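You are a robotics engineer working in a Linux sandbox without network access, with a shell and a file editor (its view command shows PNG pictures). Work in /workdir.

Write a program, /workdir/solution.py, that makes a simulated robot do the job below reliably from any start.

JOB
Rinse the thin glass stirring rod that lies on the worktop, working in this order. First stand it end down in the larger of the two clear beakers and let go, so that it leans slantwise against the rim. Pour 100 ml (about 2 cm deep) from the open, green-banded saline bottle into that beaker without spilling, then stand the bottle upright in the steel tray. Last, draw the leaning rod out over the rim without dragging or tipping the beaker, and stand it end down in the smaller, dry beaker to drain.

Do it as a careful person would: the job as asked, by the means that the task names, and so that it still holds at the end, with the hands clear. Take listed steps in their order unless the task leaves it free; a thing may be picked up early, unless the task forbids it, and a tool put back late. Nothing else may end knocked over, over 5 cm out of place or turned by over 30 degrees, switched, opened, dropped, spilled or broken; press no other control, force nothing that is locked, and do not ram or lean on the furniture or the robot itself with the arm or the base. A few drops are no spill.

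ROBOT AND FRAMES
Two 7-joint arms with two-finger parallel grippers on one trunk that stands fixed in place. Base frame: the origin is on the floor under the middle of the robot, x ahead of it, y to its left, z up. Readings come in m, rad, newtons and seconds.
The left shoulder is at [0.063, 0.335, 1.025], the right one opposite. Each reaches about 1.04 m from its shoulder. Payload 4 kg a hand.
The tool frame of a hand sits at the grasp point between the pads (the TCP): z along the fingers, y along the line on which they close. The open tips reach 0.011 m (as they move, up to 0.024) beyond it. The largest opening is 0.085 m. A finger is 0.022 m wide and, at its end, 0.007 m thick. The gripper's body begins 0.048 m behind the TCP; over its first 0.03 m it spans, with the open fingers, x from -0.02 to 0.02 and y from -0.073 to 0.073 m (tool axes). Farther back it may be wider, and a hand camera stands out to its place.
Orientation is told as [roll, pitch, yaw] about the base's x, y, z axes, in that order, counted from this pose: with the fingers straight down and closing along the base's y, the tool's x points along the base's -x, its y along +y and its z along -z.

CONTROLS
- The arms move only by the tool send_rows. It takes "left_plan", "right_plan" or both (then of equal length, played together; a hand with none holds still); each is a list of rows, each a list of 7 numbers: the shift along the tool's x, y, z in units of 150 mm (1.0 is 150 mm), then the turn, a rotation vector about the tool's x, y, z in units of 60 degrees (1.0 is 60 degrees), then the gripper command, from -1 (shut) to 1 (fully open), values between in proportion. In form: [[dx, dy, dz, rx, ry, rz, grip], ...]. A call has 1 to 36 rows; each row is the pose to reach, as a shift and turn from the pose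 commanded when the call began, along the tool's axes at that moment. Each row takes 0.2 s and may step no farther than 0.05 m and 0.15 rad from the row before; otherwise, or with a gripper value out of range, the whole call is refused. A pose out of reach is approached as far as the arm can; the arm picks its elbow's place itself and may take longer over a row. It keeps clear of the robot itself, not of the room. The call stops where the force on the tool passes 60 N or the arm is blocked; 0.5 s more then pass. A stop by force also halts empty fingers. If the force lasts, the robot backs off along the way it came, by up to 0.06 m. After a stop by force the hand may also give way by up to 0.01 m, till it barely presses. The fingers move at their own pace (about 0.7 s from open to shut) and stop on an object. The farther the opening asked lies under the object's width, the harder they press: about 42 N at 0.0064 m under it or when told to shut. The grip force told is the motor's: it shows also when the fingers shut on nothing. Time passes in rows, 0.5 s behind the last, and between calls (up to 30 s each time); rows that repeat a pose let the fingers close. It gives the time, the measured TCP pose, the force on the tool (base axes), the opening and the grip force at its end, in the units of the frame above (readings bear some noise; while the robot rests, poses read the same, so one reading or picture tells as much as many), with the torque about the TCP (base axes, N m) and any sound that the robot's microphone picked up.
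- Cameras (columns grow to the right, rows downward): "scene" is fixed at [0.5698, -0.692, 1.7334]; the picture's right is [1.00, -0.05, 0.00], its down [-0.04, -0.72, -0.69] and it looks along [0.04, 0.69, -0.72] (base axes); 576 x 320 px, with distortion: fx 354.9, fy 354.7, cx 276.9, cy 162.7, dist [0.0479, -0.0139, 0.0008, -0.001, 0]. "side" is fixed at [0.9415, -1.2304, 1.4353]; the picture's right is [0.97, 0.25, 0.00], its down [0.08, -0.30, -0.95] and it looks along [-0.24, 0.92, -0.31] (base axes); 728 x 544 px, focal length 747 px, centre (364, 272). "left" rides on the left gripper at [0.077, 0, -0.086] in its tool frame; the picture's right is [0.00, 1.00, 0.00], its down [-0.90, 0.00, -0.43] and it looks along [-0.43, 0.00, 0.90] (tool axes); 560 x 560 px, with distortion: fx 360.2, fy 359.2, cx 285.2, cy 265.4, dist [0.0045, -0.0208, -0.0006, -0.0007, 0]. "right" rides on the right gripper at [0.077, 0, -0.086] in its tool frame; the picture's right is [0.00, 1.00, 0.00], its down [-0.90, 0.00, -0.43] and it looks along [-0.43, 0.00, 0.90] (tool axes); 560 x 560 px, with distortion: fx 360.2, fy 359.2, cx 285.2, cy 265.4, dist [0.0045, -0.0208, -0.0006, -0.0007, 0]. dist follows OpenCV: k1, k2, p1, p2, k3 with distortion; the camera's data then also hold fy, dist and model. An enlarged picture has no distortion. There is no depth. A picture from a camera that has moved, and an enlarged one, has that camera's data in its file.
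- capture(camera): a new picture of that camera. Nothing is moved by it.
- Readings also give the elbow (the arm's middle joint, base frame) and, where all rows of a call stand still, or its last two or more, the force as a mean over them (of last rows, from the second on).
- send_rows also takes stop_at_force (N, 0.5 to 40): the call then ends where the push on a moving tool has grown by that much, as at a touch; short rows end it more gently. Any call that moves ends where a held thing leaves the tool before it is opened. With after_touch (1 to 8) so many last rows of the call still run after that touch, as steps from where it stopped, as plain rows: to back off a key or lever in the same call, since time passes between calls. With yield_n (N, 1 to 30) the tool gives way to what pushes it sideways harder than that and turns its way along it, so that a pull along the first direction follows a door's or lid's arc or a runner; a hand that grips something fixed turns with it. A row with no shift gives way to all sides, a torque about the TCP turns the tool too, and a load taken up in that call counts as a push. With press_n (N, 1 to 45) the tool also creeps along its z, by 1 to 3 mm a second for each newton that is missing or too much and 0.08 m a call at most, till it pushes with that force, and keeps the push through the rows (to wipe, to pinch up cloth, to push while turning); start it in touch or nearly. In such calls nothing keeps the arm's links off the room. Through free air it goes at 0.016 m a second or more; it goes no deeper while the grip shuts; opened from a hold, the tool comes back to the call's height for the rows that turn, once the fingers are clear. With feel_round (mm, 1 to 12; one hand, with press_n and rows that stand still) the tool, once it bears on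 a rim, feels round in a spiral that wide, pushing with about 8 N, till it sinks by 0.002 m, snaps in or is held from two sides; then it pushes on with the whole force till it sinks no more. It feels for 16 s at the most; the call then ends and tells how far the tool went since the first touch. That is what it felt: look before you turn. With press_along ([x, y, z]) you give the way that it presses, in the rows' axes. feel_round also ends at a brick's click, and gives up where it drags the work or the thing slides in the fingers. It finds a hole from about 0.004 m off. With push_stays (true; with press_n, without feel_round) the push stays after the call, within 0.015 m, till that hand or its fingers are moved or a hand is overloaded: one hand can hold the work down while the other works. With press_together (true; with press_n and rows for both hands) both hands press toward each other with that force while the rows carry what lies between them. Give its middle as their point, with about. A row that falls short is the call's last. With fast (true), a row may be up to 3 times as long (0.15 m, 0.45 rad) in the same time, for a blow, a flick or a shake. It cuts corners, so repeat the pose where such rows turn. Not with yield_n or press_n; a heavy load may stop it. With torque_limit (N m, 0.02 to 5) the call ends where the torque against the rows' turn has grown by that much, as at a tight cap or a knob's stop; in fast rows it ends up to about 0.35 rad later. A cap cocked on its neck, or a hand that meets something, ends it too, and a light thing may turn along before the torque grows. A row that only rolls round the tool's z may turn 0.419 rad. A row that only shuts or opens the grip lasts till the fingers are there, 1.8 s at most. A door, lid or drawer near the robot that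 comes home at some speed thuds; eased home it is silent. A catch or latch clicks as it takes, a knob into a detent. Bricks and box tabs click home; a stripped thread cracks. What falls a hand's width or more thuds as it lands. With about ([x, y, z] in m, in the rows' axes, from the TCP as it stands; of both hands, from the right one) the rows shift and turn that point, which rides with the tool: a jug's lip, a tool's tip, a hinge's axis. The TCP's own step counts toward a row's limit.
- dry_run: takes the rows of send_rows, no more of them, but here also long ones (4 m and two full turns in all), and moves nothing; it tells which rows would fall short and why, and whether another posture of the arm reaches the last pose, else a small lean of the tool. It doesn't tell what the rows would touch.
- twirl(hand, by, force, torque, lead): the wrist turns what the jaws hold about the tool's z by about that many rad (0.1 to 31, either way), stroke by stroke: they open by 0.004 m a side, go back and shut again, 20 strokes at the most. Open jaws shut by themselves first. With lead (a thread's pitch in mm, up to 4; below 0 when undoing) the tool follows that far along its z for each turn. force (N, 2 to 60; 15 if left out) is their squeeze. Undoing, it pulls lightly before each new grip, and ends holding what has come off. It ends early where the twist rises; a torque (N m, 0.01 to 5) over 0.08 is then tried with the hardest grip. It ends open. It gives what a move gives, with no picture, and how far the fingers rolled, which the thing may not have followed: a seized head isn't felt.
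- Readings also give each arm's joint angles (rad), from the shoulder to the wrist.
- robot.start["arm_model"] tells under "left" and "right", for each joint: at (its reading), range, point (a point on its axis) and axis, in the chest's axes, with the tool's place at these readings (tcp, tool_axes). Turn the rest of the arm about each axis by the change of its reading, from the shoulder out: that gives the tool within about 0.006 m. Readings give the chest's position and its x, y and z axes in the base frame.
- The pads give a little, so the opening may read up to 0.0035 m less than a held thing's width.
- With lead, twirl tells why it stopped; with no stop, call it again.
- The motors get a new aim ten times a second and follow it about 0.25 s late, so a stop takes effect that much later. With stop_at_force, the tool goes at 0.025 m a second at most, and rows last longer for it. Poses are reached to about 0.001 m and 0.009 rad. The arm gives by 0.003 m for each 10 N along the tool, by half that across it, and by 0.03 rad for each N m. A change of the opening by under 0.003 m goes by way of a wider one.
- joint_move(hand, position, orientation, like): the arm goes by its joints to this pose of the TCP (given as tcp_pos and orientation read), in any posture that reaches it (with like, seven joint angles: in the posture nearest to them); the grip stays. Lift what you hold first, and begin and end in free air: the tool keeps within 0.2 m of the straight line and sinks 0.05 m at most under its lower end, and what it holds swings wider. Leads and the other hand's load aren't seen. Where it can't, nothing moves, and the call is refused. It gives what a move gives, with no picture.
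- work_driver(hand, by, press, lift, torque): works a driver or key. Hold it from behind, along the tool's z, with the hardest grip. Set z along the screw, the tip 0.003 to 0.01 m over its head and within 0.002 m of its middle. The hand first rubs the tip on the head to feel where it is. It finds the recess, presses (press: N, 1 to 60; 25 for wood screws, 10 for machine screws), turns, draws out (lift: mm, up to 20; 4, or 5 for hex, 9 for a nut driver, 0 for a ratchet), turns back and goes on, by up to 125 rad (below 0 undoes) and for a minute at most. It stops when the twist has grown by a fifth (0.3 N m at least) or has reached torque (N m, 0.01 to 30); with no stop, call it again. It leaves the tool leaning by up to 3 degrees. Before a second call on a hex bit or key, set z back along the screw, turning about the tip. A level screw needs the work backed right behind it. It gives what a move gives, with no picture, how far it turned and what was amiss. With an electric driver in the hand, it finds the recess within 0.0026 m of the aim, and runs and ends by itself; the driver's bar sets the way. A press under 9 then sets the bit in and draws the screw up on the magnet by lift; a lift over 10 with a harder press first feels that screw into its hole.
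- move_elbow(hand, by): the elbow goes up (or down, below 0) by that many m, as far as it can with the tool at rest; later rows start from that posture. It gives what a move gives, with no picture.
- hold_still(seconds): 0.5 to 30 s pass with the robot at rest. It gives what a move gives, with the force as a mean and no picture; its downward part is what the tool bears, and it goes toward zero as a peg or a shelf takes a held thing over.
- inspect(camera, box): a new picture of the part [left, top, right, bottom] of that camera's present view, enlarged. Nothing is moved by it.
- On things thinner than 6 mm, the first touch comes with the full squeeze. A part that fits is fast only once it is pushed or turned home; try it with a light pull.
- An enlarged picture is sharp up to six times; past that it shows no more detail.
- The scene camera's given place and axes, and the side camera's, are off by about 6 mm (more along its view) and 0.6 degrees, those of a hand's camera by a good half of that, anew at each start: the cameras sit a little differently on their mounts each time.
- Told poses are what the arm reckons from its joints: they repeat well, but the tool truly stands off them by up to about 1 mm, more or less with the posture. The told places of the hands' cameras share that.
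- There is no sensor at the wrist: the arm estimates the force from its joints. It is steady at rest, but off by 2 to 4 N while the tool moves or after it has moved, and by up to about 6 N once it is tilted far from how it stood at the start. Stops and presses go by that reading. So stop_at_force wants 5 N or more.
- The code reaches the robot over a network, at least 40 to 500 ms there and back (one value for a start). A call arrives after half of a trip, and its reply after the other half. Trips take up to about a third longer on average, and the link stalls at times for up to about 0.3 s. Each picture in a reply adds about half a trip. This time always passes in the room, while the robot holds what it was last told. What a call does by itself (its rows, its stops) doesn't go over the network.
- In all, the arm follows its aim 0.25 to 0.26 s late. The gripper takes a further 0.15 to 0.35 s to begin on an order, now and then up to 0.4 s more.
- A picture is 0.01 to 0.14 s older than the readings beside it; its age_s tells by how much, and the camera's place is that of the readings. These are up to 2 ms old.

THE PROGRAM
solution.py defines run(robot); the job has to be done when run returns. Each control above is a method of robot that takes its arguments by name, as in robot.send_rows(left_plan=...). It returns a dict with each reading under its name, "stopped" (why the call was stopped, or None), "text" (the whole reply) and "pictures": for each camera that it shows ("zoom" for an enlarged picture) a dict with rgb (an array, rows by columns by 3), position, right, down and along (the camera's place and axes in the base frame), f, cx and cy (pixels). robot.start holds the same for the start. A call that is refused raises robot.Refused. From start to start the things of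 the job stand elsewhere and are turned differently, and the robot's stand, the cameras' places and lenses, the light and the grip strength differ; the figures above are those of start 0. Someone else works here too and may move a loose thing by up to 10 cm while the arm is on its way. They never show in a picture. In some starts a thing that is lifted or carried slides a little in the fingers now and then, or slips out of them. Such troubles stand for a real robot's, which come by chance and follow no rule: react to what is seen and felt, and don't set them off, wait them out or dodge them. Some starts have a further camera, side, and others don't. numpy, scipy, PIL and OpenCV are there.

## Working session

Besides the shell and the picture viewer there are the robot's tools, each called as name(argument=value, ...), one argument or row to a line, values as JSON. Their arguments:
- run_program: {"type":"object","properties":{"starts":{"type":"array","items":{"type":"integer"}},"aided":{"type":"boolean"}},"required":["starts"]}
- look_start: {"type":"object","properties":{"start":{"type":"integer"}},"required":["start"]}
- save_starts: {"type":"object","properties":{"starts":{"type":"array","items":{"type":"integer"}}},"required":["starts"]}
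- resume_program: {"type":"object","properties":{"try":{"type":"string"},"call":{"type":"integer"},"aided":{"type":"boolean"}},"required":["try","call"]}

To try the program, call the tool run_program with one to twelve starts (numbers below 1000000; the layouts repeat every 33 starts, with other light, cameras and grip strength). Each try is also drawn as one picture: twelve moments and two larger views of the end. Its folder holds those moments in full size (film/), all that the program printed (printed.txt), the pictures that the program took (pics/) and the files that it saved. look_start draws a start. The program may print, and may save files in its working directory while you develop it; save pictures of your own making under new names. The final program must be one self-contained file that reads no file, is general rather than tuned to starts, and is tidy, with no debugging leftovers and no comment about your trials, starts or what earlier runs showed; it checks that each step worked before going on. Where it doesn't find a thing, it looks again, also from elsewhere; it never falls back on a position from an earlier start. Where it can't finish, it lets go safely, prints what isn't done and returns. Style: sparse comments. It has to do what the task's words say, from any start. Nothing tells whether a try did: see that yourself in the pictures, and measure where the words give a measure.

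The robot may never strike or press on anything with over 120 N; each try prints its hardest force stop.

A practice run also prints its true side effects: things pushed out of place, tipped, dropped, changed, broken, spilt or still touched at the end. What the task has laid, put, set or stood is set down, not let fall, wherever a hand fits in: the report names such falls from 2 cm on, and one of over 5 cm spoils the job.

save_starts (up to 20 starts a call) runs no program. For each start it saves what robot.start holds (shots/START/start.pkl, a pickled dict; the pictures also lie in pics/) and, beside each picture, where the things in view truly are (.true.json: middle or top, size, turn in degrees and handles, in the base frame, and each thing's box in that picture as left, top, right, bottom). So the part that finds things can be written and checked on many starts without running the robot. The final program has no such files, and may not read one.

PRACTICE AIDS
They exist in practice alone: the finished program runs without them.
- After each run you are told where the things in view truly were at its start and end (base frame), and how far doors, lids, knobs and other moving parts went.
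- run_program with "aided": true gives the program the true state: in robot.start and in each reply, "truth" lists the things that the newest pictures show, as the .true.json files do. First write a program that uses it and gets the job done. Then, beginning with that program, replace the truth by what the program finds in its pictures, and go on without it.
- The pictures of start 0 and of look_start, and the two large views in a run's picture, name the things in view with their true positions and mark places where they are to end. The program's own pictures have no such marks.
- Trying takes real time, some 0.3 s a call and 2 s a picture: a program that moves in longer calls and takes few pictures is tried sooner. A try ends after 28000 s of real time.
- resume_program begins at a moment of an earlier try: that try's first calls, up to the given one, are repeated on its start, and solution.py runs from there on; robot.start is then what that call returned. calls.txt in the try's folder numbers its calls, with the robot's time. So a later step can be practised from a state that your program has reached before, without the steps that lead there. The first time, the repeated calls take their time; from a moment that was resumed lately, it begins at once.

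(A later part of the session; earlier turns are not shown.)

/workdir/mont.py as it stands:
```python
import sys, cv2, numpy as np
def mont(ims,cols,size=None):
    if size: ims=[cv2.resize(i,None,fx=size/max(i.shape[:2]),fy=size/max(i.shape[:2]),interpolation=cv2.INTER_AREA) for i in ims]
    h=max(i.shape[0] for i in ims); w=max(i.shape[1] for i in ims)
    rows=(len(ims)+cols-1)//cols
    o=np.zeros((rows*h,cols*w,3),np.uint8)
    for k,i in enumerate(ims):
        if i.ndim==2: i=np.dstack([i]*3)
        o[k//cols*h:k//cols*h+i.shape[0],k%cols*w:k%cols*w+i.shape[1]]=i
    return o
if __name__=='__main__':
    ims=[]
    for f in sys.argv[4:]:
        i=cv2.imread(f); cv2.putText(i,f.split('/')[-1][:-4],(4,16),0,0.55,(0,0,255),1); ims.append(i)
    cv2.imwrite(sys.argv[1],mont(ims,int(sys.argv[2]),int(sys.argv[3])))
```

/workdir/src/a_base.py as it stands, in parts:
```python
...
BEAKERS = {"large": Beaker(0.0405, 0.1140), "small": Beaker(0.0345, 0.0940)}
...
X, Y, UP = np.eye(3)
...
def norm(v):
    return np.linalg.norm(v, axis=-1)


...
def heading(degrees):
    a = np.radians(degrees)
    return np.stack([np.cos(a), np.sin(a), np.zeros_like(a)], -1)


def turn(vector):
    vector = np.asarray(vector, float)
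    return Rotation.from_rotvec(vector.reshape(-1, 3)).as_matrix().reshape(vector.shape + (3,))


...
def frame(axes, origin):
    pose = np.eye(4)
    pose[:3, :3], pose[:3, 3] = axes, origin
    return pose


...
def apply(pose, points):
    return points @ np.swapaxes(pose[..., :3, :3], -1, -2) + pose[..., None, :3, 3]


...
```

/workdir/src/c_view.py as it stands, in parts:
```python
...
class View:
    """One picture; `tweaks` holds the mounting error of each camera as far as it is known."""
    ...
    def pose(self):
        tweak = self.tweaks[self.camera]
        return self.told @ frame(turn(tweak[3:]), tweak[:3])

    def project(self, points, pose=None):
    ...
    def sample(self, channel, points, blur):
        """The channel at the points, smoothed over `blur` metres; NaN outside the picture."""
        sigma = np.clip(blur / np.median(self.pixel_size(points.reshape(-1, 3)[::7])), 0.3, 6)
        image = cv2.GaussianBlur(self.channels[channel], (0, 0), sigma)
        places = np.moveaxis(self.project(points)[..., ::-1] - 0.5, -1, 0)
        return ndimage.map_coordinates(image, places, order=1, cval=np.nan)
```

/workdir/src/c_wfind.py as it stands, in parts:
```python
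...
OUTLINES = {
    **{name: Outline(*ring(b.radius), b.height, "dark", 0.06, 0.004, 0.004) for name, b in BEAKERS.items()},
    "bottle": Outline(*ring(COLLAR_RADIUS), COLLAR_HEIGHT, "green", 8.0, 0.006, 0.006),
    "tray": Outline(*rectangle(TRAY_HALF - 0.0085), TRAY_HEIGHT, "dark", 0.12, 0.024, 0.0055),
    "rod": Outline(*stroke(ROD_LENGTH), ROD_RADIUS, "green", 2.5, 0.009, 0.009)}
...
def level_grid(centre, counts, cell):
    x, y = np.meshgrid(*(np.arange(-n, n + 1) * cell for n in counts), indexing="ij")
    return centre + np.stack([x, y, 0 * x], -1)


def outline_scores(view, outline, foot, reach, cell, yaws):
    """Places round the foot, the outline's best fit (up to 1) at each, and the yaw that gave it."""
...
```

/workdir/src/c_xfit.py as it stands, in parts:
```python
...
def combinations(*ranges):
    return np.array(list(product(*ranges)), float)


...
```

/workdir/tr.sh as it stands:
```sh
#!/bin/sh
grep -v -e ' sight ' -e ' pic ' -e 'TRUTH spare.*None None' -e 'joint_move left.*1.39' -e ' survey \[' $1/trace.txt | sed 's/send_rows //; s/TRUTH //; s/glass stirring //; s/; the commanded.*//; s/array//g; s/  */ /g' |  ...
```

```bash
cd /workdir && grep -n -B12 -A3 "MOVED tray \[ 1.015" runs/010_start66/trace.txt | cut -c1-220; for d in runs/009_* runs/010_*; do echo == $d; grep -E "TRUTH" $d/trace.txt | grep -v -e rod -e saline -e "spare" | cut -c1-110 | head -8; done
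```

```text
218-PRINT In the beaker: 99 ml
219-90 t199 send_rows right pour [0.7682, -0.1096, 1.086] w 0.0593 F [-0.3, 1.7, -4.6]  
220-   TRUTH saline bottle [ 0.768 -0.109  1.086] yaw 177.0 tilt 0 [1.014, 1.158] in tool [ 0.    -0.001  0.   ]
221-91 pic 50 right 360 park_bottle.carry_to
222-92 pic 51 left 1199 park_bottle.carry_to
223-93 pic 52 scene 991 park_bottle.carry_to
224-      sight large 0.002 [0.31 0.61 0.26] (array([ 0.767, -0.   ,  0.869]), 0.0) 0.1s
225-      sight large 0.13 [0.31 0.61 0.26] (array([ 0.767, -0.   ,  0.869]), 0.0) 0.1s
226-      sight small 0.002 [0.64 0.   0.  ] (array([0.962, 0.147, 0.869]), 0.0) 0.1s
227-      sight small 0.13 [0.64 0.   0.  ] (array([0.962, 0.147, 0.869]), 0.0) 0.1s
228-      sight tray 0.002 [0.19 0.39 0.52] (array([ 0.901, -0.222,  0.869]), 89.0) 0.2s
229-      sight tray 0.13 [0.22 0.46 0.51] (array([ 1.017, -0.219,  0.869]), 91.0) 0.3s
230:      record MOVED tray [ 1.015 -0.219  0.869] 0.0s
231-      fit_rod [0.183 0.434 0.287] mid [0.788 0.001 0.957] dir [0.542 0.008 0.84 ] 0.3s
232-      carry None 0 0.0s
233-PRINT Could not stand the bottle in the tray: there is no clear way for the bottle
== runs/009_start66
   TRUTH waste beaker [0.769 0.    0.927] yaw -178.0 tilt 0 [0.87, 0.985] in tool [-0.448  0.199  0.27 ]
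   TRUTH lab beaker [0.962 0.148 0.917] yaw 2.0 tilt 0 [0.87, 0.965] in tool [-0.641  0.347  0.28 ]
   TRUTH water dispenser pump [0.837 0.26  1.075] yaw None tilt None None in tool [-0.516  0.459  0.122]
   TRUTH water dispenser bottle [0.85  0.26  0.958] yaw 180.0 tilt 0 [0.87, 1.046] in tool [-0.529  0.458  0.2
   TRUTH batch card [ 0.67 -0.38  0.87] yaw -92.0 tilt 0 [0.87, 0.87] in tool [-0.286  0.296  0.364]
   TRUTH ink pad [ 1.01  -0.382  0.878] yaw -90.0 tilt 0 [0.87, 0.886] in tool [ 0.109 -0.459  0.301]
   TRUTH rubber stamp [ 1.07  -0.22   0.909] yaw -180.0 tilt 0 [0.87, 0.948] in tool [-0.053 -0.519  0.27 ]
   TRUTH funnel [ 1.05  -0.05   0.932] yaw 180.0 tilt 0 [0.87, 0.995] in tool [-0.223 -0.499  0.247]
== runs/009_start67
   TRUTH waste beaker [0.663 0.051 0.927] yaw 155.0 tilt 0 [0.87, 0.985] in tool [-0.302  0.152  0.269]
   TRUTH lab beaker [0.822 0.17  0.917] yaw 180.0 tilt 0 [0.87, 0.965] in tool [-0.461  0.271  0.279]
   TRUTH water dispenser pump [0.787 0.31  1.075] yaw None tilt None None in tool [-0.425  0.411  0.121]
   TRUTH water dispenser bottle [0.8   0.31  0.958] yaw 180.0 tilt 0 [0.87, 1.046] in tool [-0.439  0.411  0.2
   TRUTH batch card [ 0.62 -0.33  0.87] yaw -92.0 tilt 0 [0.87, 0.87] in tool [-0.307  0.234  0.329]
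   TRUTH ink pad [ 0.96  -0.332  0.878] yaw -90.0 tilt 0 [0.87, 0.886] in tool [ 0.109 -0.417  0.298]
   TRUTH rubber stamp [ 1.02  -0.17   0.909] yaw 180.0 tilt 0 [0.87, 0.948] in tool [-0.053 -0.479  0.268]
   TRUTH funnel [1.    0.    0.932] yaw 180.0 tilt 0 [0.87, 0.995] in tool [-0.223 -0.46   0.246]
== runs/009_start68
   TRUTH waste beaker [0.735 0.123 0.927] yaw -68.0 tilt 0 [0.87, 0.985] in tool [-0.374  0.232  0.269]
   TRUTH lab beaker [0.856 0.19  0.917] yaw -13.0 tilt 0 [0.87, 0.965] in tool [-0.495  0.299  0.279]
   TRUTH water dispenser pump [0.837 0.31  1.075] yaw None tilt None None in tool [-0.476  0.419  0.121]
   TRUTH water dispenser bottle [0.85  0.31  0.958] yaw 180.0 tilt 0 [0.87, 1.046] in tool [-0.489  0.419  0.2
   TRUTH batch card [ 0.67 -0.33  0.87] yaw -92.0 tilt 0 [0.87, 0.87] in tool [-0.273  0.245  0.365]
   TRUTH ink pad [ 1.01  -0.33   0.878] yaw -90.0 tilt 0 [0.87, 0.886] in tool [ 0.093 -0.464  0.305]
   TRUTH rubber stamp [ 1.07  -0.17   0.909] yaw 180.0 tilt 0 [0.87, 0.948] in tool [-0.068 -0.524  0.274]
   TRUTH funnel [1.05  0.    0.932] yaw 180.0 tilt 0 [0.87, 0.995] in tool [-0.237 -0.503  0.251]
== runs/009_start69
   TRUTH waste beaker [ 0.851 -0.028  0.927] yaw 106.0 tilt 0 [0.87, 0.985] in tool [-0.506  0.12   0.269]
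   TRUTH lab beaker [0.927 0.159 0.917] yaw 2.0 tilt 0 [0.87, 0.965] in tool [-0.582  0.307  0.279]
   TRUTH water dispenser pump [0.787 0.26  1.075] yaw None tilt None None in tool [-0.442  0.408  0.121]
   TRUTH water dispenser bottle [0.8   0.26  0.958] yaw 180.0 tilt 0 [0.87, 1.046] in tool [-0.455  0.408  0.2
   TRUTH batch card [ 0.62 -0.38  0.87] yaw -92.0 tilt 0 [0.87, 0.87] in tool [-0.325  0.28   0.33 ]
   TRUTH bottle cap [0.92  0.08  0.878] yaw 180.0 tilt 0 [0.87, 0.886] in tool [0.24  0.399 0.301]
   TRUTH funnel [ 1.    -0.05   0.932] yaw 180.0 tilt 0 [0.87, 0.995] in tool [0.11  0.479 0.248]
   TRUTH rubber stamp [ 1.02  -0.22   0.909] yaw 180.0 tilt 0 [0.87, 0.948] in tool [-0.06   0.499  0.271]
== runs/010_start66
   TRUTH waste beaker [0.769 0.    0.927] yaw -178.0 tilt 0 [0.87, 0.985] in tool [-0.448  0.199  0.27 ]
   TRUTH lab beaker [0.962 0.148 0.917] yaw 2.0 tilt 0 [0.87, 0.965] in tool [-0.641  0.347  0.28 ]
== runs/010_start70
   TRUTH waste beaker [ 0.814 -0.013  0.927] yaw -159.0 tilt 0 [0.87, 0.985] in tool [-0.482  0.166  0.269]
   TRUTH lab beaker [0.852 0.159 0.917] yaw 177.0 tilt 0 [0.87, 0.965] in tool [-0.52   0.338  0.279]
== runs/010_start71
   TRUTH waste beaker [0.603 0.018 0.927] yaw -1.0 tilt 0 [0.87, 0.985] in tool [-0.248  0.141  0.268]
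   TRUTH lab beaker [0.836 0.106 0.917] yaw -16.0 tilt 0 [0.87, 0.965] in tool [-0.481  0.229  0.278]
== runs/010_start72
   TRUTH waste beaker [0.696 0.07  0.927] yaw 86.0 tilt 0 [0.87, 0.985] in tool [-0.346  0.211  0.27 ]
   TRUTH lab beaker [0.839 0.167 0.917] yaw -19.0 tilt 0 [0.87, 0.965] in tool [-0.489  0.308  0.28 ]
== runs/010_start73
   TRUTH waste beaker [ 0.714 -0.064  0.927] yaw -176.0 tilt 0 [0.87, 0.985] in tool [-0.398  0.139  0.3  ]
   TRUTH lab beaker [0.818 0.088 0.917] yaw 153.0 tilt 0 [0.87, 0.965] in tool [-0.502  0.291  0.31 ]
== runs/010_start74
   TRUTH waste beaker [0.651 0.059 0.927] yaw -3.0 tilt 0 [0.87, 0.985] in tool [-0.294  0.178  0.269]
   TRUTH lab beaker [0.819 0.083 0.917] yaw 102.0 tilt 0 [0.87, 0.965] in tool [-0.462  0.202  0.279]
== runs/010_start75
   TRUTH waste beaker [0.614 0.031 0.927] yaw 21.0 tilt 0 [0.87, 0.985] in tool [-0.284  0.212  0.268]
   TRUTH lab beaker [0.872 0.083 0.917] yaw 13.0 tilt 0 [0.87, 0.965] in tool [-0.542  0.265  0.277]
== runs/010_start76
   TRUTH waste beaker [ 0.613 -0.053  0.927] yaw 24.0 tilt 0 [0.87, 0.985] in tool [-0.29   0.141  0.27 ]
   TRUTH lab beaker [0.702 0.062 0.917] yaw -75.0 tilt 0 [0.87, 0.965] in tool [-0.379  0.257  0.281]
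== runs/010_start77
   TRUTH waste beaker [0.686 0.008 0.927] yaw 127.0 tilt 0 [0.87, 0.985] in tool [-0.333  0.14   0.269]
   TRUTH lab beaker [0.87  0.107 0.917] yaw -82.0 tilt 0 [0.87, 0.965] in tool [-0.517  0.239  0.279]
== runs/010_start78
   TRUTH waste beaker [0.686 0.113 0.927] yaw -56.0 tilt 0 [0.87, 0.985] in tool [-0.349  0.28   0.311]
   TRUTH lab beaker [0.841 0.134 0.917] yaw 167.0 tilt 0 [0.87, 0.965] in tool [-0.505  0.301  0.321]
```

```bash
cd /workdir && for d in runs/010_*; do echo == $d; grep -E "TRUTH" $d/trace.txt | grep -e rod -e saline -e "spare" | sed 's/   TRUTH //; s/glass stirring //; s/saline //;s/  */ /g' | awk '{printf "%s\n",$0}' | sed 's/yaw.*in tool/ T/' | grep -v spare | awk '{k=$1; t=$(NF-2) $(NF-1) $NF; if (t!=last[k]) printf "%s | ", $0; last[k]=t}' | sed 's/\[ /[/g; s/0\././g' | cut -c1-1500; echo; done | head -8
```

```text
== runs/010_start66
rod [.7 -.18 .873]  T [-.379 .019 .324] | bottle [.888 -.064 .941]  T [-.567 .135 .256] | rod [.698 -.18 .923]  T [-.072 .001 .021] | rod [.814 . 1.101]  T [-.072 -. .021] | rod [.816 -.001 1.101]  T [-.072 -.001 .021] | rod [.785 .002 .965]  T [-.072 -.001 .022] | rod [.788 .002 .958]  T [-.077 .001 .028] | bottle [.887 -.063 .942]  T [.001 . .001] | bottle [.886 -.063 .97 ]  T [.001 -.001 .001] | bottle [.767 -.109 1.086]  T [. -.001 .001] | bottle [.769 -.109 1.086]  T [. -.001 . ] | bottle [.77 -.085 1.003]  T [.001 -. . ] | bottle [.769 -.089 1.007]  T [.001 -. .001] | bottle [.768 -.086 1.002]  T [. -.001 . ] | bottle [.769 -.088 1.004]  T [.001 -. . ] | bottle [.768 -.085 1.002]  T [.001 -.001 .001] | bottle [.768 -.109 1.086]  T [. -.001 . ] | bottle [.769 -.25 1.085]  T [. -. .001] | bottle [.886 -.061 .972]  T [.001 -.001 .001] | bottle [.887 -.063 .95 ]  T [.001 -. .001] | 

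== runs/010_start70
rod [.65 -.18 .873]  T [-.319 -.001 .323] | bottle [.727 .111 .941]  T [-.395 .29 .255] | rod [.65 -.179 .924]  T [-.074 .001 .022] | rod [.838 .031 1.095]  T [-.074 -. .025] | rod [.838 .028 1.099]  T [-.074 . .025] | rod [.823 .001 .962]  T [-.075 . .026] | rod [.823 .001 .96 ]  T [-.076 -. .027] | bottle [.728 .111 .97 ]  T [. -.001 .001] | bottle [.815 -.126 1.084]  T [.001 -. .001] | bottle [.814 -.103 1.006]  T [.001 . . ] | bottle [.816 -.106 1.011]  T [.001 . .001] | bottle [.815 -.105 1.007]  T [.001 -. .001] | bottle [.816 -.105 1.014]  T [.001 -.001 .001] | bottle [.815 -.103 1.004]  T [.001 -. . ] | bottle [.815 -.127 1.084]  T [.001 . . ] | bottle [.792 -.361 .981]  T [.001 -. .002] | bottle [.791 -.361 .964]  T [.001 . . ] | bottle [.792 -.361 .946]  T [.001 . .001] | rod [.842 .03 1.098]  T [-.07 -. .007] | rod [.842 .111 1.081]  T [-.071 -. .007] | rod [.842 .11 1.077]  T [-.071 -. .006] | rod [.847 .136 .961]  T [-.072 -. .006] | rod [.847 .134 .959]  T [-.072 .002 .007] | 

== runs/010_start71
rod [.65 -.18 .873]  T [-.295 -.056 .322] | bottle [.617 .313 .941]  T [-.262 .436 .254] | rod [.65 -.18 .925]  T [.072 -. .022] | rod [.629 .061 1.1 ]  T [.073 . .022] | rod [.615 .034 .959]  T [.076 -.001 .026] | bottle [.616 .314 .972]  T [-.002 -.001 -.001] | bottle [.531 .096 1.083]  T [-.003 -. -.001] | bottle [.529 .099 1.084]  T [-.002 -.001 -.001] | bottle [.545 .084 1.003]  T [-.002 . -. ] | bottle [.544 .083 1.004]  T [-.002 . -.002] | bottle [.541 .089 1.011]  T [-.003 -.001 -. ] | bottle [.541 .086 1.007]  T [-.003 . -.001] | bottle [.54 .087 1.015]  T [-.003 . -. ] | bottle [.543 .084 1.003]  T [-.002 -.001 -. ] | bottle [.531 .097 1.085]  T [-.002 -. -. ] | bottle [.53 .098 1.084]  T [-.003 -.002 -.001] | bottle [.755 -.297 .981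]  T [-.002 -.001 -. ] | bottle [.754 -.296 .982]  T [-.002 -. -.001] | bottle [.755 -.296 .964]  T [-.002 -.001 -.001] | bottle [.755 -.296 .945]  T [-.003 -.001 -. ] | rod [.633 .064 1.1 ]  T [-.073 -. .008] | rod [.801 .137 1.079]  T [-.074 -.001 .008] | rod [.799 .137 1.081]  T [-.073 -.001 .008] | rod [.82 .12 .964]  T [-.073 -. .008] | rod [.818 .121 .959]  T [-.077 -.005 .01 ] | 
```

```bash
cd /workdir && python - <<'E'
import pickle
log=pickle.load(open('runs/010_start72/log.pkl','rb'))
print(len(log))
for k,e in enumerate(log): print(k,e[0],e[1],int(e[2]['f']),e[2]['rgb'].shape, end=' ; ')
print(log[12][3])
E
ls runs/010_start72; cat runs/010_start72/calls.txt | tail -3
```

```text
113
0 survey left 360 (560, 560, 3) ; 1 survey left 360 (560, 560, 3) ; 2 survey left 360 (560, 560, 3) ; 3 survey left 360 (560, 560, 3) ; 4 survey right 360 (560, 560, 3) ; 5 survey right 360 (560, 560, 3) ; 6 survey right 360 (560, 560, 3) ; 7 survey scene 1764 (320, 576, 3) ; 8 survey scene 2124 (320, 576, 3) ; 9 survey scene 1076 (320, 576, 3) ; 10 lean_rod.approach right 360 (560, 560, 3) ; 11 lean_rod.approach left 1151 (560, 560, 3) ; 12 lean_rod.approach scene 727 (320, 576, 3) ; 13 lean_rod.approach right 360 (560, 560, 3) ; 14 lean_rod.approach left 1158 (560, 560, 3) ; 15 lean_rod.approach scene 726 (320, 576, 3) ; 16 lean_rod.approach right 360 (560, 560, 3) ; 17 lean_rod.approach left 1151 (560, 560, 3) ; 18 lean_rod.approach scene 722 (320, 576, 3) ; 19 lean_rod.approach right 360 (560, 560, 3) ; 20 lean_rod.approach left 1151 (560, 560, 3) ; 21 lean_rod.approach scene 731 (320, 576, 3) ; 22 lean_rod.approach right 360 (560, 560, 3) ; 23 lean_rod.approach left 1151 (560, 560, 3) ; 24 lean_rod.approach scene 726 (320, 576, 3) ; 25 lean_rod.approach right 360 (560, 560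, 3) ; 26 lean_rod.approach left 1151 (560, 560, 3) ; 27 lean_rod.approach scene 727 (320, 576, 3) ; 28 recover right 360 (560, 560, 3) ; 29 recover left 360 (560, 560, 3) ; 30 recover scene 437 (320, 576, 3) ; 31 lean_rod.approach right 360 (560, 560, 3) ; 32 lean_rod.approach left 1151 (560, 560, 3) ; 33 lean_rod.approach scene 727 (320, 576, 3) ; 34 lean_rod.approach right 360 (560, 560, 3) ; 35 lean_rod.approach left 1151 (560, 560, 3) ; 36 lean_rod.approach scene 727 (320, 576, 3) ; 37 lean_rod.approach right 360 (560, 560, 3) ; 38 lean_rod.approach left 1151 (560, 560, 3) ; 39 lean_rod.approach scene 727 (320, 576, 3) ; 40 lean_rod.approach right 360 (560, 560, 3) ; 41 lean_rod.approach left 1151 (560, 560, 3) ; 42 lean_rod.approach scene 731 (320, 576, 3) ; 43 lean_rod.approach right 360 (560, 560, 3) ; 44 lean_rod.approach left 1138 (560, 560, 3) ; 45 lean_rod.approach scene 741 (320, 576, 3) ; 46 lean_rod.carry_to right 360 (560, 560, 3) ; 47 lean_rod.carry_to left 896 (560, 560, 3) ; 48 lean_rod.carry_to scene 855 (320, 576, 3) ; 49 lean_rod.carry_to.check_load right 360 (560, 560, 3) ; 50 lean_rod.carry_to.check_load left 1156 (560, 560, 3) ; 51 lean_rod.carry_to.check_load scene 899 (320, 576, 3) ; 52 lean_rod.carry_to right 360 (560, 560, 3) ; 53 lean_rod.carry_to left 896 (560, 560, 3) ; 54 lean_rod.carry_to scene 855 (320, 576, 3) ; 55 lean_rod right 360 (560, 560, 3) ; 56 lean_rod left 925 (560, 560, 3) ; 57 lean_rod scene 836 (320, 576, 3) ; 58 pour.approach right 360 (560, 560, 3) ; 59 pour.approach left 782 (560, 560, 3) ; 60 pour.approach scene 951 (320, 576, 3) ; 61 pour.approach right 360 (560, 560, 3) ; 62 pour.approach left 782 (560, 560, 3) ; 63 pour.approach scene 951 (320, 576, 3) ; 64 pour.check_load right 360 (560, 560, 3) ; 65 pour.carry_to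 right 360 (560, 560, 3) ; 66 pour.carry_to left 896 (560, 560, 3) ; 67 pour.carry_to scene 855 (320, 576, 3) ; 68 pour.carry_to.check_load right 360 (560, 560, 3) ; 69 pour.carry_to right 360 (560, 560, 3) ; 70 pour.carry_to left 896 (560, 560, 3) ; 71 pour.carry_to scene 855 (320, 576, 3) ; 72 pour.check_load right 360 (560, 560, 3) ; 73 pour right 360 (560, 560, 3) ; 74 pour left 2338 (560, 560, 3) ; 75 pour scene 2004 (320, 576, 3) ; 76 pour.check_load right 360 (560, 560, 3) ; 77 pour right 360 (560, 560, 3) ; 78 pour left 2338 (560, 560, 3) ; 79 pour scene 2004 (320, 576, 3) ; 80 park_bottle.carry_to right 360 (560, 560, 3) ; 81 park_bottle.carry_to left 1130 (560, 560, 3) ; 82 park_bottle.carry_to scene 704 (320, 576, 3) ; 83 park_bottle.carry_to.check_load right 360 (560, 560, 3) ; 84 park_bottle.carry_to right 360 (560, 560, 3) ; 85 park_bottle.carry_to left 1130 (560, 560, 3) ; 86 park_bottle.carry_to scene 704 (320, 576, 3) ; 87 park_bottle.carry_to.check_load right 360 (560, 560, 3) ; 88 park_bottle.carry_to right 360 (560, 560, 3) ; 89 park_bottle.carry_to left 1130 (560, 560, 3) ; 90 park_bottle.carry_to scene 704 (320, 576, 3) ; 91 park_bottle right 360 (560, 560, 3) ; 92 park_bottle left 1129 (560, 560, 3) ; 93 park_bottle scene 704 (320, 576, 3) ; 94 drain_rod.approach right 360 (560, 560, 3) ; 95 drain_rod.approach left 916 (560, 560, 3) ; 96 drain_rod.approach scene 843 (320, 576, 3) ; 97 drain_rod.approach right 360 (560, 560, 3) ; 98 drain_rod.approach left 912 (560, 560, 3) ; 99 drain_rod.approach scene 849 (320, 576, 3) ; 100 drain_rod.carry_to right 360 (560, 560, 3) ; 101 drain_rod.carry_to left 888 (560, 560, 3) ; 102 drain_rod.carry_to scene 890 (320, 576, 3) ; 103 drain_rod.carry_to.check_load right 360 (560, 560, 3) ; 104 drain_rod.carry_to.check_load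 left 947 (560, 560, 3) ; 105 drain_rod.carry_to.check_load scene 1285 (320, 576, 3) ; 106 drain_rod.carry_to right 360 (560, 560, 3) ; 107 drain_rod.carry_to left 888 (560, 560, 3) ; 108 drain_rod.carry_to scene 890 (320, 576, 3) ; 109 drain_rod right 360 (560, 560, 3) ; 110 drain_rod left 893 (560, 560, 3) ; 111 drain_rod scene 1173 (320, 576, 3) ; 112  side 2452 (544, 728, 3) ; [{'name': 'glass stirring rod', 'centre': [0.65, -0.13, 0.873], 'size': [0.006, 0.006, 0.2], 'yaw': 180.0, 'tilt': 90, 'foot_top_z': [0.87, 0.876]}, {'name': 'waste beaker', 'centre': [0.696, 0.07, 0.927], 'size': [0.087, 0.083, 0.115], 'yaw': 86.0, 'tilt': 0, 'foot_top_z': [0.87, 0.985]}, {'name': 'saline bottle', 'centre': [0.556, 0.148, 0.941], 'size': [0.06, 0.06, 0.143], 'yaw': -16.0, 'tilt': 0, 'foot_top_z': [0.87, 1.013]}, {'name': 'spare steel tray', 'top': [0.735, -0.221, 0.873], 'size': [0.198, 0.118], 'yaw': -90.0}, {'name': 'lab beaker', 'centre': [0.839, 0.167, 0.917], 'size': [0.075, 0.071, 0.095], 'yaw': -19.0, 'tilt': 0, 'foot_top_z': [0.87, 0.965]}, {'name': 'batch card', 'centre': [0.62, -0.33, 0.87], 'size': [0.127, 0.076, 0.0], 'yaw': -92.0, 'tilt': 0, 'foot_top_z': [0.87, 0.87]}, {'name': 'spare steel tray', 'centre': [0.735, -0.221, 0.879], 'size': [0.21, 0.13, 0.018], 'yaw': -90.0, 'tilt': 0, 'foot_top_z': [0.87, 0.888]}]
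calls.txt
film
film.png
log.pkl
pics
printed.txt
solution.py
trace.txt
188 357.5 s inspect
189 361.6 s send_rows
190 361.7 s inspect
```

```bash
cd /workdir && cat >> lib.py <<'E'
def logged(pattern):
    """yields run, index, ctx, View, picture, truth dict (running), entry"""
    for d in sorted(glob.glob('/workdir/runs/'+pattern)):
        if not os.path.exists(d+'/log.pkl'): continue
        log=pickle.load(open(d+'/log.pkl','rb')); T={}
        for e in log[::-1]:
            for t in e[3] or []:
                if 'centre' in t: T[t['name']]=t
        tw=log[-1][6]
        for k,e in enumerate(log):
            for t in e[3] or []:
                if 'centre' in t: T[t['name']]=t
            if e[1]=='side': continue
            yield d.split('/')[-1],k,e[0],(lambda e=e:View(e[1],e[2],tw)),e[2],dict(T),e
def true_foot(T,name):
    t=T[{'large':'waste beaker','small':'lab beaker','bottle':'saline bottle','tray':'spare steel tray'}[name]]
    return np.r_[t['centre'][:2],t['foot_top_z'][0]]+(.002*heading(t['yaw']) if name in BEAKERS else 0), t['yaw']
def crop(V,pic,pts,size=300):
    px=V.project(pts); c=(px.min(0)+px.max(0))/2; h=max(np.ptp(px,axis=0))/2
    s=size/2/h
    return cv2.warpAffine(pic['rgb'][:,:,::-1],np.array([[s,0,size/2-s*(c[0]-.5)],[0,s,size/2-s*(c[1]-.5)]]),(size,size),flags=cv2.INTER_CUBIC),(lambda p:(V.project(p)-c)*s+size/2)
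def box(p,m): return (np.reshape(p,(-1,1,3))+combinations(*[(-1,1)]*3)*m).reshape(-1,3)
E
cat > t1.py <<'E'
from lib import *
ims=[]
for run,k,ctx,V,pic,T,e in logged('010_*'):
    if ctx=='park_bottle.carry_to' and not any(r==run and c==e[1] for r,c,_ in ims) :
        V=V(); f,yaw=true_foot(T,'tray'); P=frame(turn(np.radians(yaw)*UP),f)
        im,pr=crop(V,pic,box(f,[.11,.13,0.01]))
        for q in pr(apply(P,np.array([[a*.105,b*.065,.018] for a in(-1,1) for b in (-1,1)]))): cv2.circle(im,tuple(q.astype(int)),2,(0,0,255),-1)
        cv2.putText(im,f'{run[-2:]} {k} {e[1]}',(4,16),0,.5,(255,0,0),1); ims.append((run,e[1],im))
cv2.imwrite('v/a.png',mont([i[2] for i in ims],6,300))
E
python t1.py
```

```text
(no output)
```

View /workdir/v/a.png

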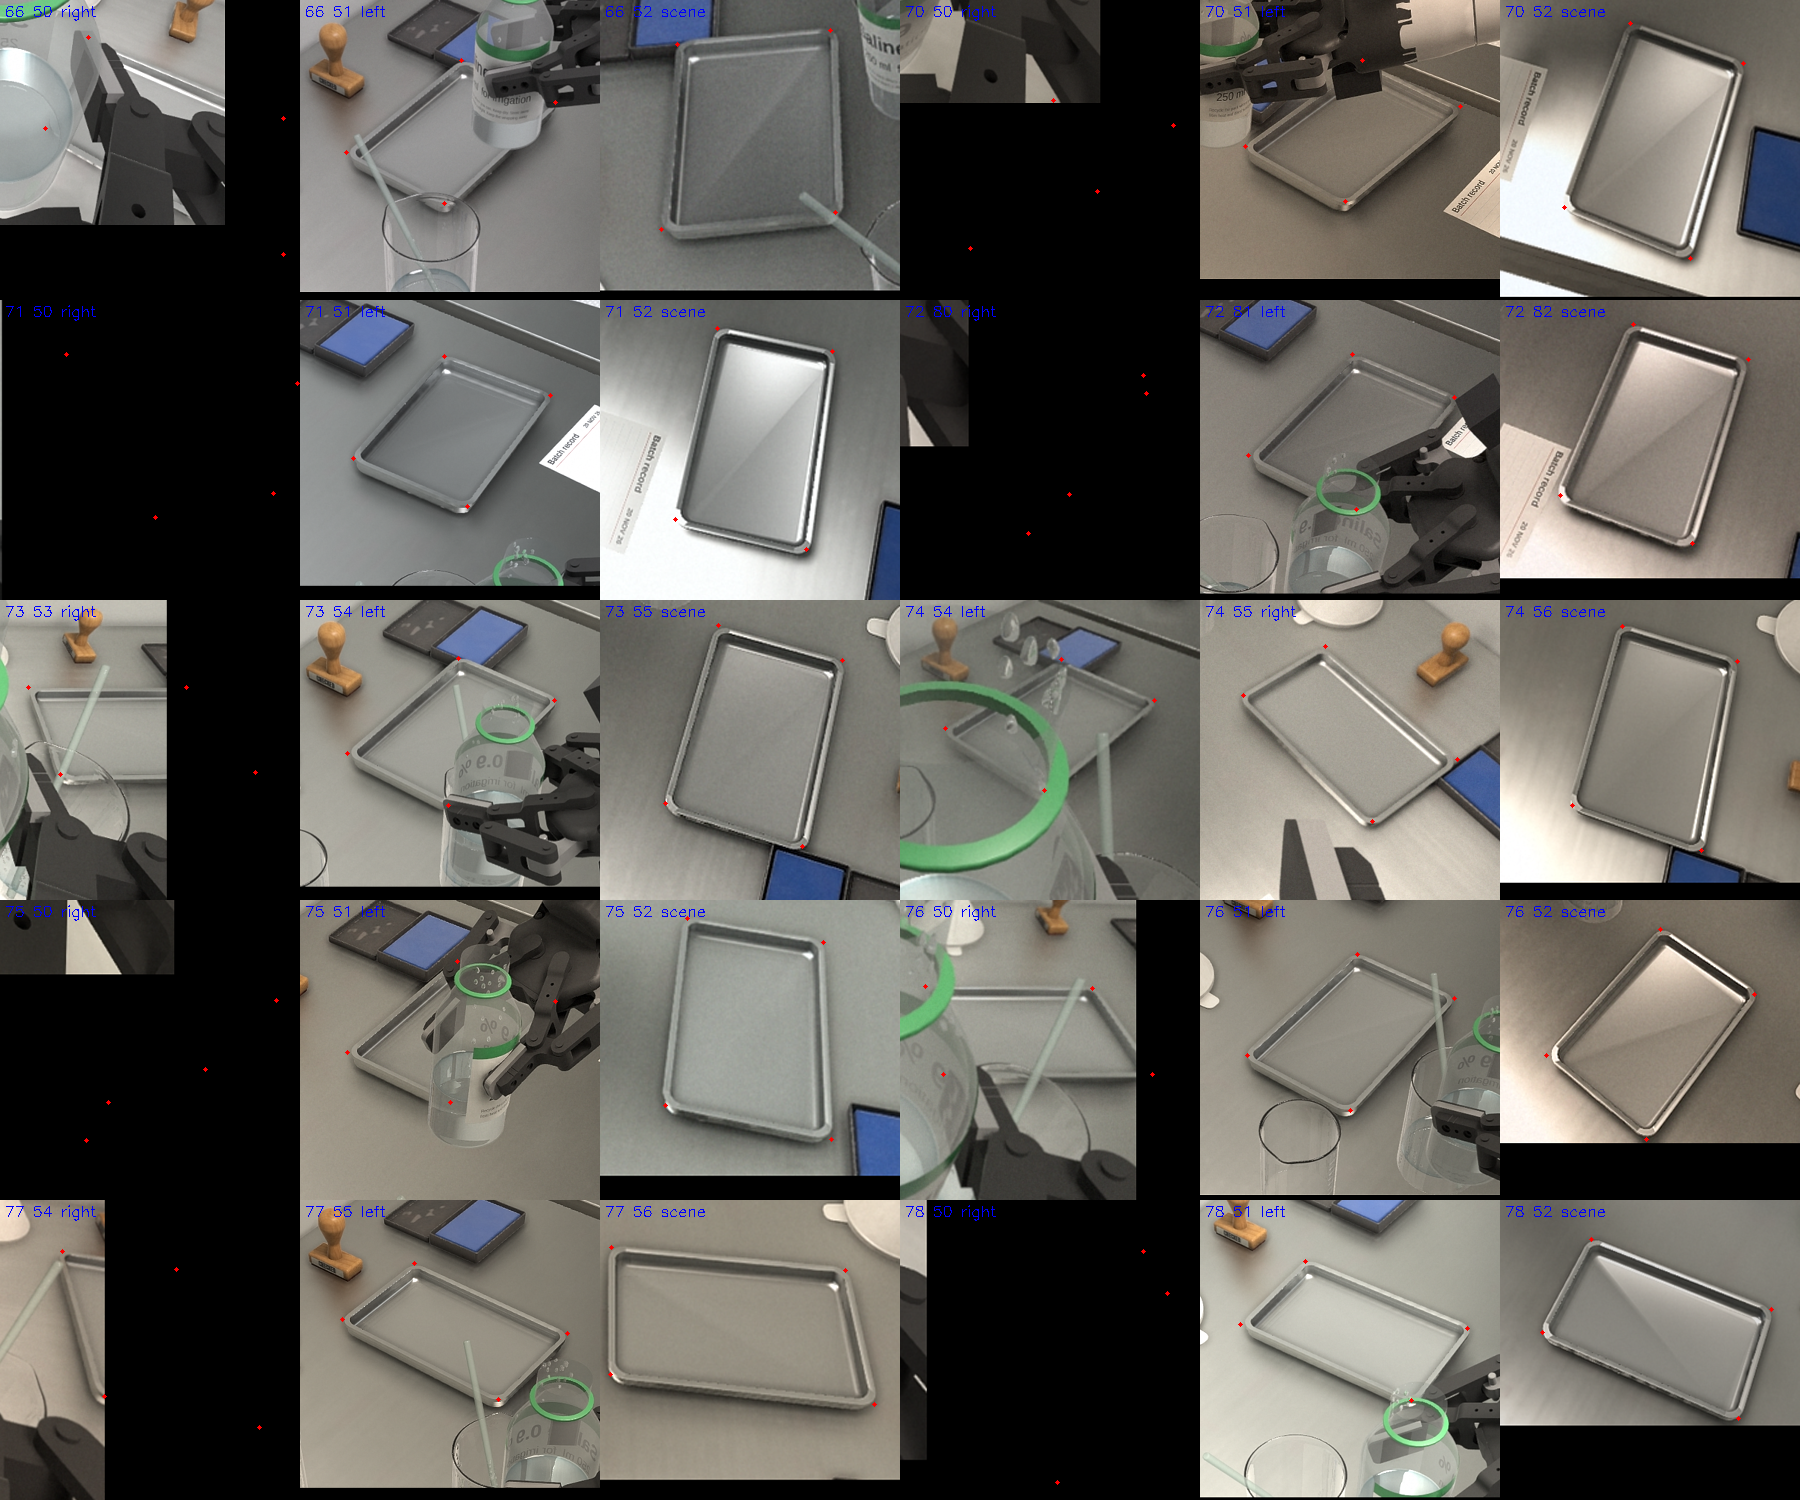

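```bash
cd /workdir && cat > ev.py <<'E'
# events of a run from the trace: resting places of things, slides in the hand
import sys,re,glob,numpy as np
for d in sorted(sum((glob.glob('runs/'+p) for p in sys.argv[1:]),[])):
    rest={}; out=[]; last={}; w=0.085; n=0
    for l in open(d+'/trace.txt'):
        m=re.match(r'(\d+) t\d+ .* w ([\d.]+) F \[.*?\] (.*)',l)
        if m:
            w=float(m[2]); n=m[1]
            if m[3].strip() and 'grown' not in m[3] and 'touch' not in m[3]: out.append(f'#{n} {m[3].strip()[:70]}')
        m=re.match(r'   TRUTH (.*?) \[(.*?)\] yaw (\S+) tilt (\S+) (\[.*?\]) in tool \[(.*?)\]',l)
        if l.startswith('PRINT'): out.append(l[6:].strip().replace('In the beaker: ','').replace('Could not ','!!'))
        if not m: continue
        name=m[1].split()[-1] if 'beaker' not in m[1] else m[1].split()[0]; p=np.array(m[2].split(),float); z=eval(m[5])[0]; it=np.array(m[6].split(),float)
        held=(name=='rod' and w<.012 and np.linalg.norm(it)<.12) or (name=='bottle' and .04<w<.066 and np.linalg.norm(it)<.06)
        if held:
            if name in last and np.linalg.norm(it-last[name])>.004: out.append(f'#{n} SLIDE {name} {np.round((it-last[name])*1000)}')
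            if name not in last or np.linalg.norm(it-last[name])>.004: last[name]=it
            rest.pop(name,None)
        else:
            last.pop(name,None)
            if name in rest and np.linalg.norm(p-rest[name])>.003: out.append(f'#{n} SHIFT {name} {np.round((p-rest[name])*1000)} tilt {m[4]}')
            if name not in rest or np.linalg.norm(p-rest[name])>.003: rest[name]=p
    print(d[5:],' | '.join(out))
E
python ev.py '009_*' '010_*'
cat > t2.py <<'E'
from lib import *
name=sys.argv[1]; R=[]
for run,k,ctx,V,pic,T,e in logged('010_*'):
    if 'check_load' in ctx or ctx=='pour': continue
    f,yaw=true_foot(T,name)
    if f[2]>.876: continue
    V=V(); o=OUTLINES[name]
    P,S,Yw=outline_scores(V,o,f,.13,.002,o.yaws); d=norm(P-f)
    near=d<(.008 if name=='tray' else .004); mid=(d<.03)&~near
    R.append((run,k,e[1],ctx,S[near].max(),S[mid].max(),S[d>=.03].max()))
pickle.dump(R,open(f'/tmp/{name}.pkl','wb'))
A=np.array([r[4:] for r in R]); print(name,len(A))
for j,n in enumerate(('true','mid','far')): print(n,np.percentile(A[:,j],[5,25,50,75,90,97,99,100]))
E
(python t2.py tray > /tmp/o1 &  for n in large small bottle; do python t2.py $n; done; wait; cat /tmp/o1)
```

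```text
009_start66 #3 SHIFT bottle [-38. 324.  17.] tilt 0 | #29 stopped in row 9 (right hand): the force on the tool changed by as muc | #45 SHIFT rod [ 2.  0. -4.] tilt 32 | #65 SLIDE bottle [ 28.   0. -10.] | !!pour the saline: the large beaker was not seen | !!pour the saline: the large beaker was not seen | !!pour the saline: the large beaker was not seen | !!pour the saline: the large beaker was not seen | Not done: pour the saline; stand the bottle in the tray; stand the rod in the small beaker
009_start67 #3 SHIFT bottle [ 70. 128.  17.] tilt 0 | #32 stopped in row 7 (right hand): the force on the tool changed by as muc | #51 SHIFT rod [ 4.  2. -3.] tilt 34 | #75 SLIDE bottle [28.  2. -3.] | #92 SLIDE bottle [ 2. 13. -1.] | Poured so far: 51 ml | #99 SLIDE bottle [ -3. -10.  -2.] | #100 SLIDE bottle [ 2. -3. -2.] | #102 SLIDE bottle [ 2. 16.  5.] | Poured so far: 102 ml | #113 SHIFT bottle [ 196. -334. -101.] tilt 2 | #120 SLIDE bottle [-18.   0.   3.] | #121 stopped in row 16 (right hand): the force on the tool changed by as mu | #146 SLIDE rod [137. -16. -46.] | Done
009_start68 #3 SHIFT bottle [184.  62.  17.] tilt 0 | #32 stopped in row 9 (right hand): the force on the tool changed by as muc | #81 stopped in row 7 (right hand): the held thing left the tool; the comma | #81 SLIDE bottle [-56.  19.  21.] | !!pour the saline: the right arm stopped: stopped in row 7 (right hand): the held thing left the tool; the commanded pose is now the measured one | #102 SLIDE bottle [ 57. -17. -19.] | #119 SLIDE bottle [ 3. 14.  7.] | Poured so far: 66 ml | #126 SLIDE bottle [ -3. -15.  -8.] | #128 SLIDE bottle [ 3. 14. 10.] | Poured so far: 99 ml | #139 SHIFT bottle [ 150. -524. -103.] tilt 2 | #146 SLIDE bottle [-21.   3.   4.] | #147 stopped in row 17 (right hand): the force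 on the tool changed by as mu | #188 SHIFT rod [ 0.  0. -3.] tilt 32 | Done
009_start69 #3 SHIFT bottle [109. 107.  17.] tilt 0 | #32 stopped in row 8 (right hand): the force on the tool changed by as muc | #51 SHIFT rod [ 0. -1. -3.] tilt 148 | #92 SLIDE bottle [  6. -10.   5.] | Poured so far: 48 ml | #99 SLIDE bottle [-5.  8. -5.] | #102 SLIDE bottle [  5. -11.   6.] | Poured so far: 103 ml | #120 SLIDE bottle [-15.  -0.   6.] | #121 stopped in row 17 (right hand): the force on the tool changed by as mu | #160 SHIFT rod [ 32. -85.  -2.] tilt 148 | #169 SHIFT rod [-30.  85.   0.] tilt 148 | #178 SHIFT rod [ 31. -85.  -3.] tilt 148 | !!stand the rod in the small beaker: the small beaker does not stay in place | #211 SHIFT rod [  21.  -20. -115.] tilt 148 | #212 SHIFT rod [ 0.  0. -4.] tilt 148 | Done
010_start66 #28 stopped in row 9 (right hand): the force on the tool changed by as muc | 47 ml | 99 ml | !!stand the bottle in the tray: there is no clear way for the bottle | !!stand the bottle in the tray: there is no clear way for the bottle | !!stand the bottle in the tray: there is no clear way for the bottle | !!stand the bottle in the tray: there is no clear way for the bottle | !!stand the bottle in the tray: there is no clear way for the bottle | #116 stopped in row 8 (right hand): the force on the tool changed by as muc | Not done: stand the bottle in the tray; stand the rod in the small beaker
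010_start70 #28 stopped in row 8 (right hand): the force on the tool changed by as muc | #43 SLIDE rod [-1. -1.  4.] | 45 ml | 96 ml | #101 stopped in row 17 (right hand): the force on the tool changed by as mu | Done
010_start71 #28 stopped in row 9 (right hand): the force on the tool changed by as muc | 32 ml | 113 ml | #101 stopped in row 18 (right hand): the force on the tool changed by as mu | Done
010_start72 !!lean the rod in the large beaker: the rod does not stay in place | #75 stopped in row 8 (right hand): the force on the tool changed by as muc | 38 ml | 103 ml | #153 stopped in row 17 (right hand): the force on the tool changed by as mu | Done
010_start73 #28 stopped in row 8 (right hand): the force on the tool changed by as muc | 31 ml | 107 ml | #107 stopped in row 19 (right hand): the force on the tool changed by as mu | Done
010_start74 #28 stopped in row 8 (right hand): the force on the tool changed by as muc | #75 SLIDE bottle [-4.  0.  2.] | 40 ml | 92 ml | 110 ml | #115 SLIDE bottle [-4.  0.  1.] | #116 stopped in row 20 (left hand): the force on the tool changed by as muc | Done
010_start75 #28 stopped in row 9 (right hand): the force on the tool changed by as muc | 39 ml | 104 ml | #101 stopped in row 21 (right hand): the force on the tool changed by as mu | Done
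010_start76 #28 stopped in row 9 (right hand): the force on the tool changed by as muc | 35 ml | 107 ml | #101 stopped in row 17 (right hand): the force on the tool changed by as mu | Done
010_start77 #28 stopped in row 8 (right hand): the force on the tool changed by as muc | 54 ml | 89 ml | 100 ml | #110 stopped in row 21 (right hand): the force on the tool changed by as mu | Done
010_start78 #28 stopped in row 8 (right hand): the force on the tool changed by as muc | 44 ml | 101 ml | #101 stopped in row 19 (right hand): the force on the tool changed by as mu | Done
large 640
true [0.   0.13 0.44 0.67 0.75 0.82 0.89 0.96]
mid [0.   0.13 0.26 0.36 0.47 0.61 0.76 0.84]
far [0.02 0.17 0.22 0.26 0.29 0.31 0.34 0.52]
small 640
true [0.   0.03 0.58 0.75 0.85 0.91 0.93 0.95]
mid [0.   0.06 0.36 0.51 0.62 0.74 0.76 0.87]
far [0.   0.17 0.23 0.27 0.31 0.36 0.38 0.41]
bottle 505
true [0.   0.   0.67 0.96 0.98 0.99 1.   1.  ]
mid [0.   0.   0.56 0.79 0.92 0.97 0.98 0.99]
far [0.   0.02 0.19 0.34 0.39 0.45 0.46 0.54]
tray 640
true [0.   0.   0.36 0.56 0.7  0.84 0.88 0.91]
mid [0.   0.03 0.37 0.51 0.58 0.66 0.72 0.77]
far [0.   0.15 0.38 0.43 0.48 0.51 0.53 0.6 ]
```

```bash
cd /workdir && cat > t3.py <<'E'
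from lib import *
import random
random.seed(0)
D=[]
for run,k,ctx,V,pic,T,e in logged('010_*'):
    if 'check_load' in ctx or ctx=='pour': continue
    if not ctx.startswith('park') and random.random()>.35: continue
    f,yaw=true_foot(T,'tray'); V=V()
    px=V.project(f)
    cell=.002; n=65; pad=70
    flat=V.sample('dark',level_grid(f+.0175*UP,(n+pad,n+pad),cell),.001)
    inview=np.isfinite(flat[n+pad-30:n+pad+30,n+pad-30:n+pad+30]).mean()
    if inview>.2: D.append((run,k,e[1],ctx,yaw,inview,flat.astype(np.float32),V.pose[:3,3]-f))
pickle.dump(D,open('/tmp/trayflat.pkl','wb')); print(len(D))
ims=[]
for d in D[::len(D)//30][:30]:
    a=d[6][70:-70,70:-70]; m=np.nanmedian(a); ims.append(cv2.cvtColor(np.nan_to_num(np.clip(128-(a-m)*250,0,255)).astype(np.uint8),cv2.COLOR_GRAY2BGR))
cv2.imwrite('v/a.png',mont(ims,6,262))
E
python t3.py
```

```text
208
```

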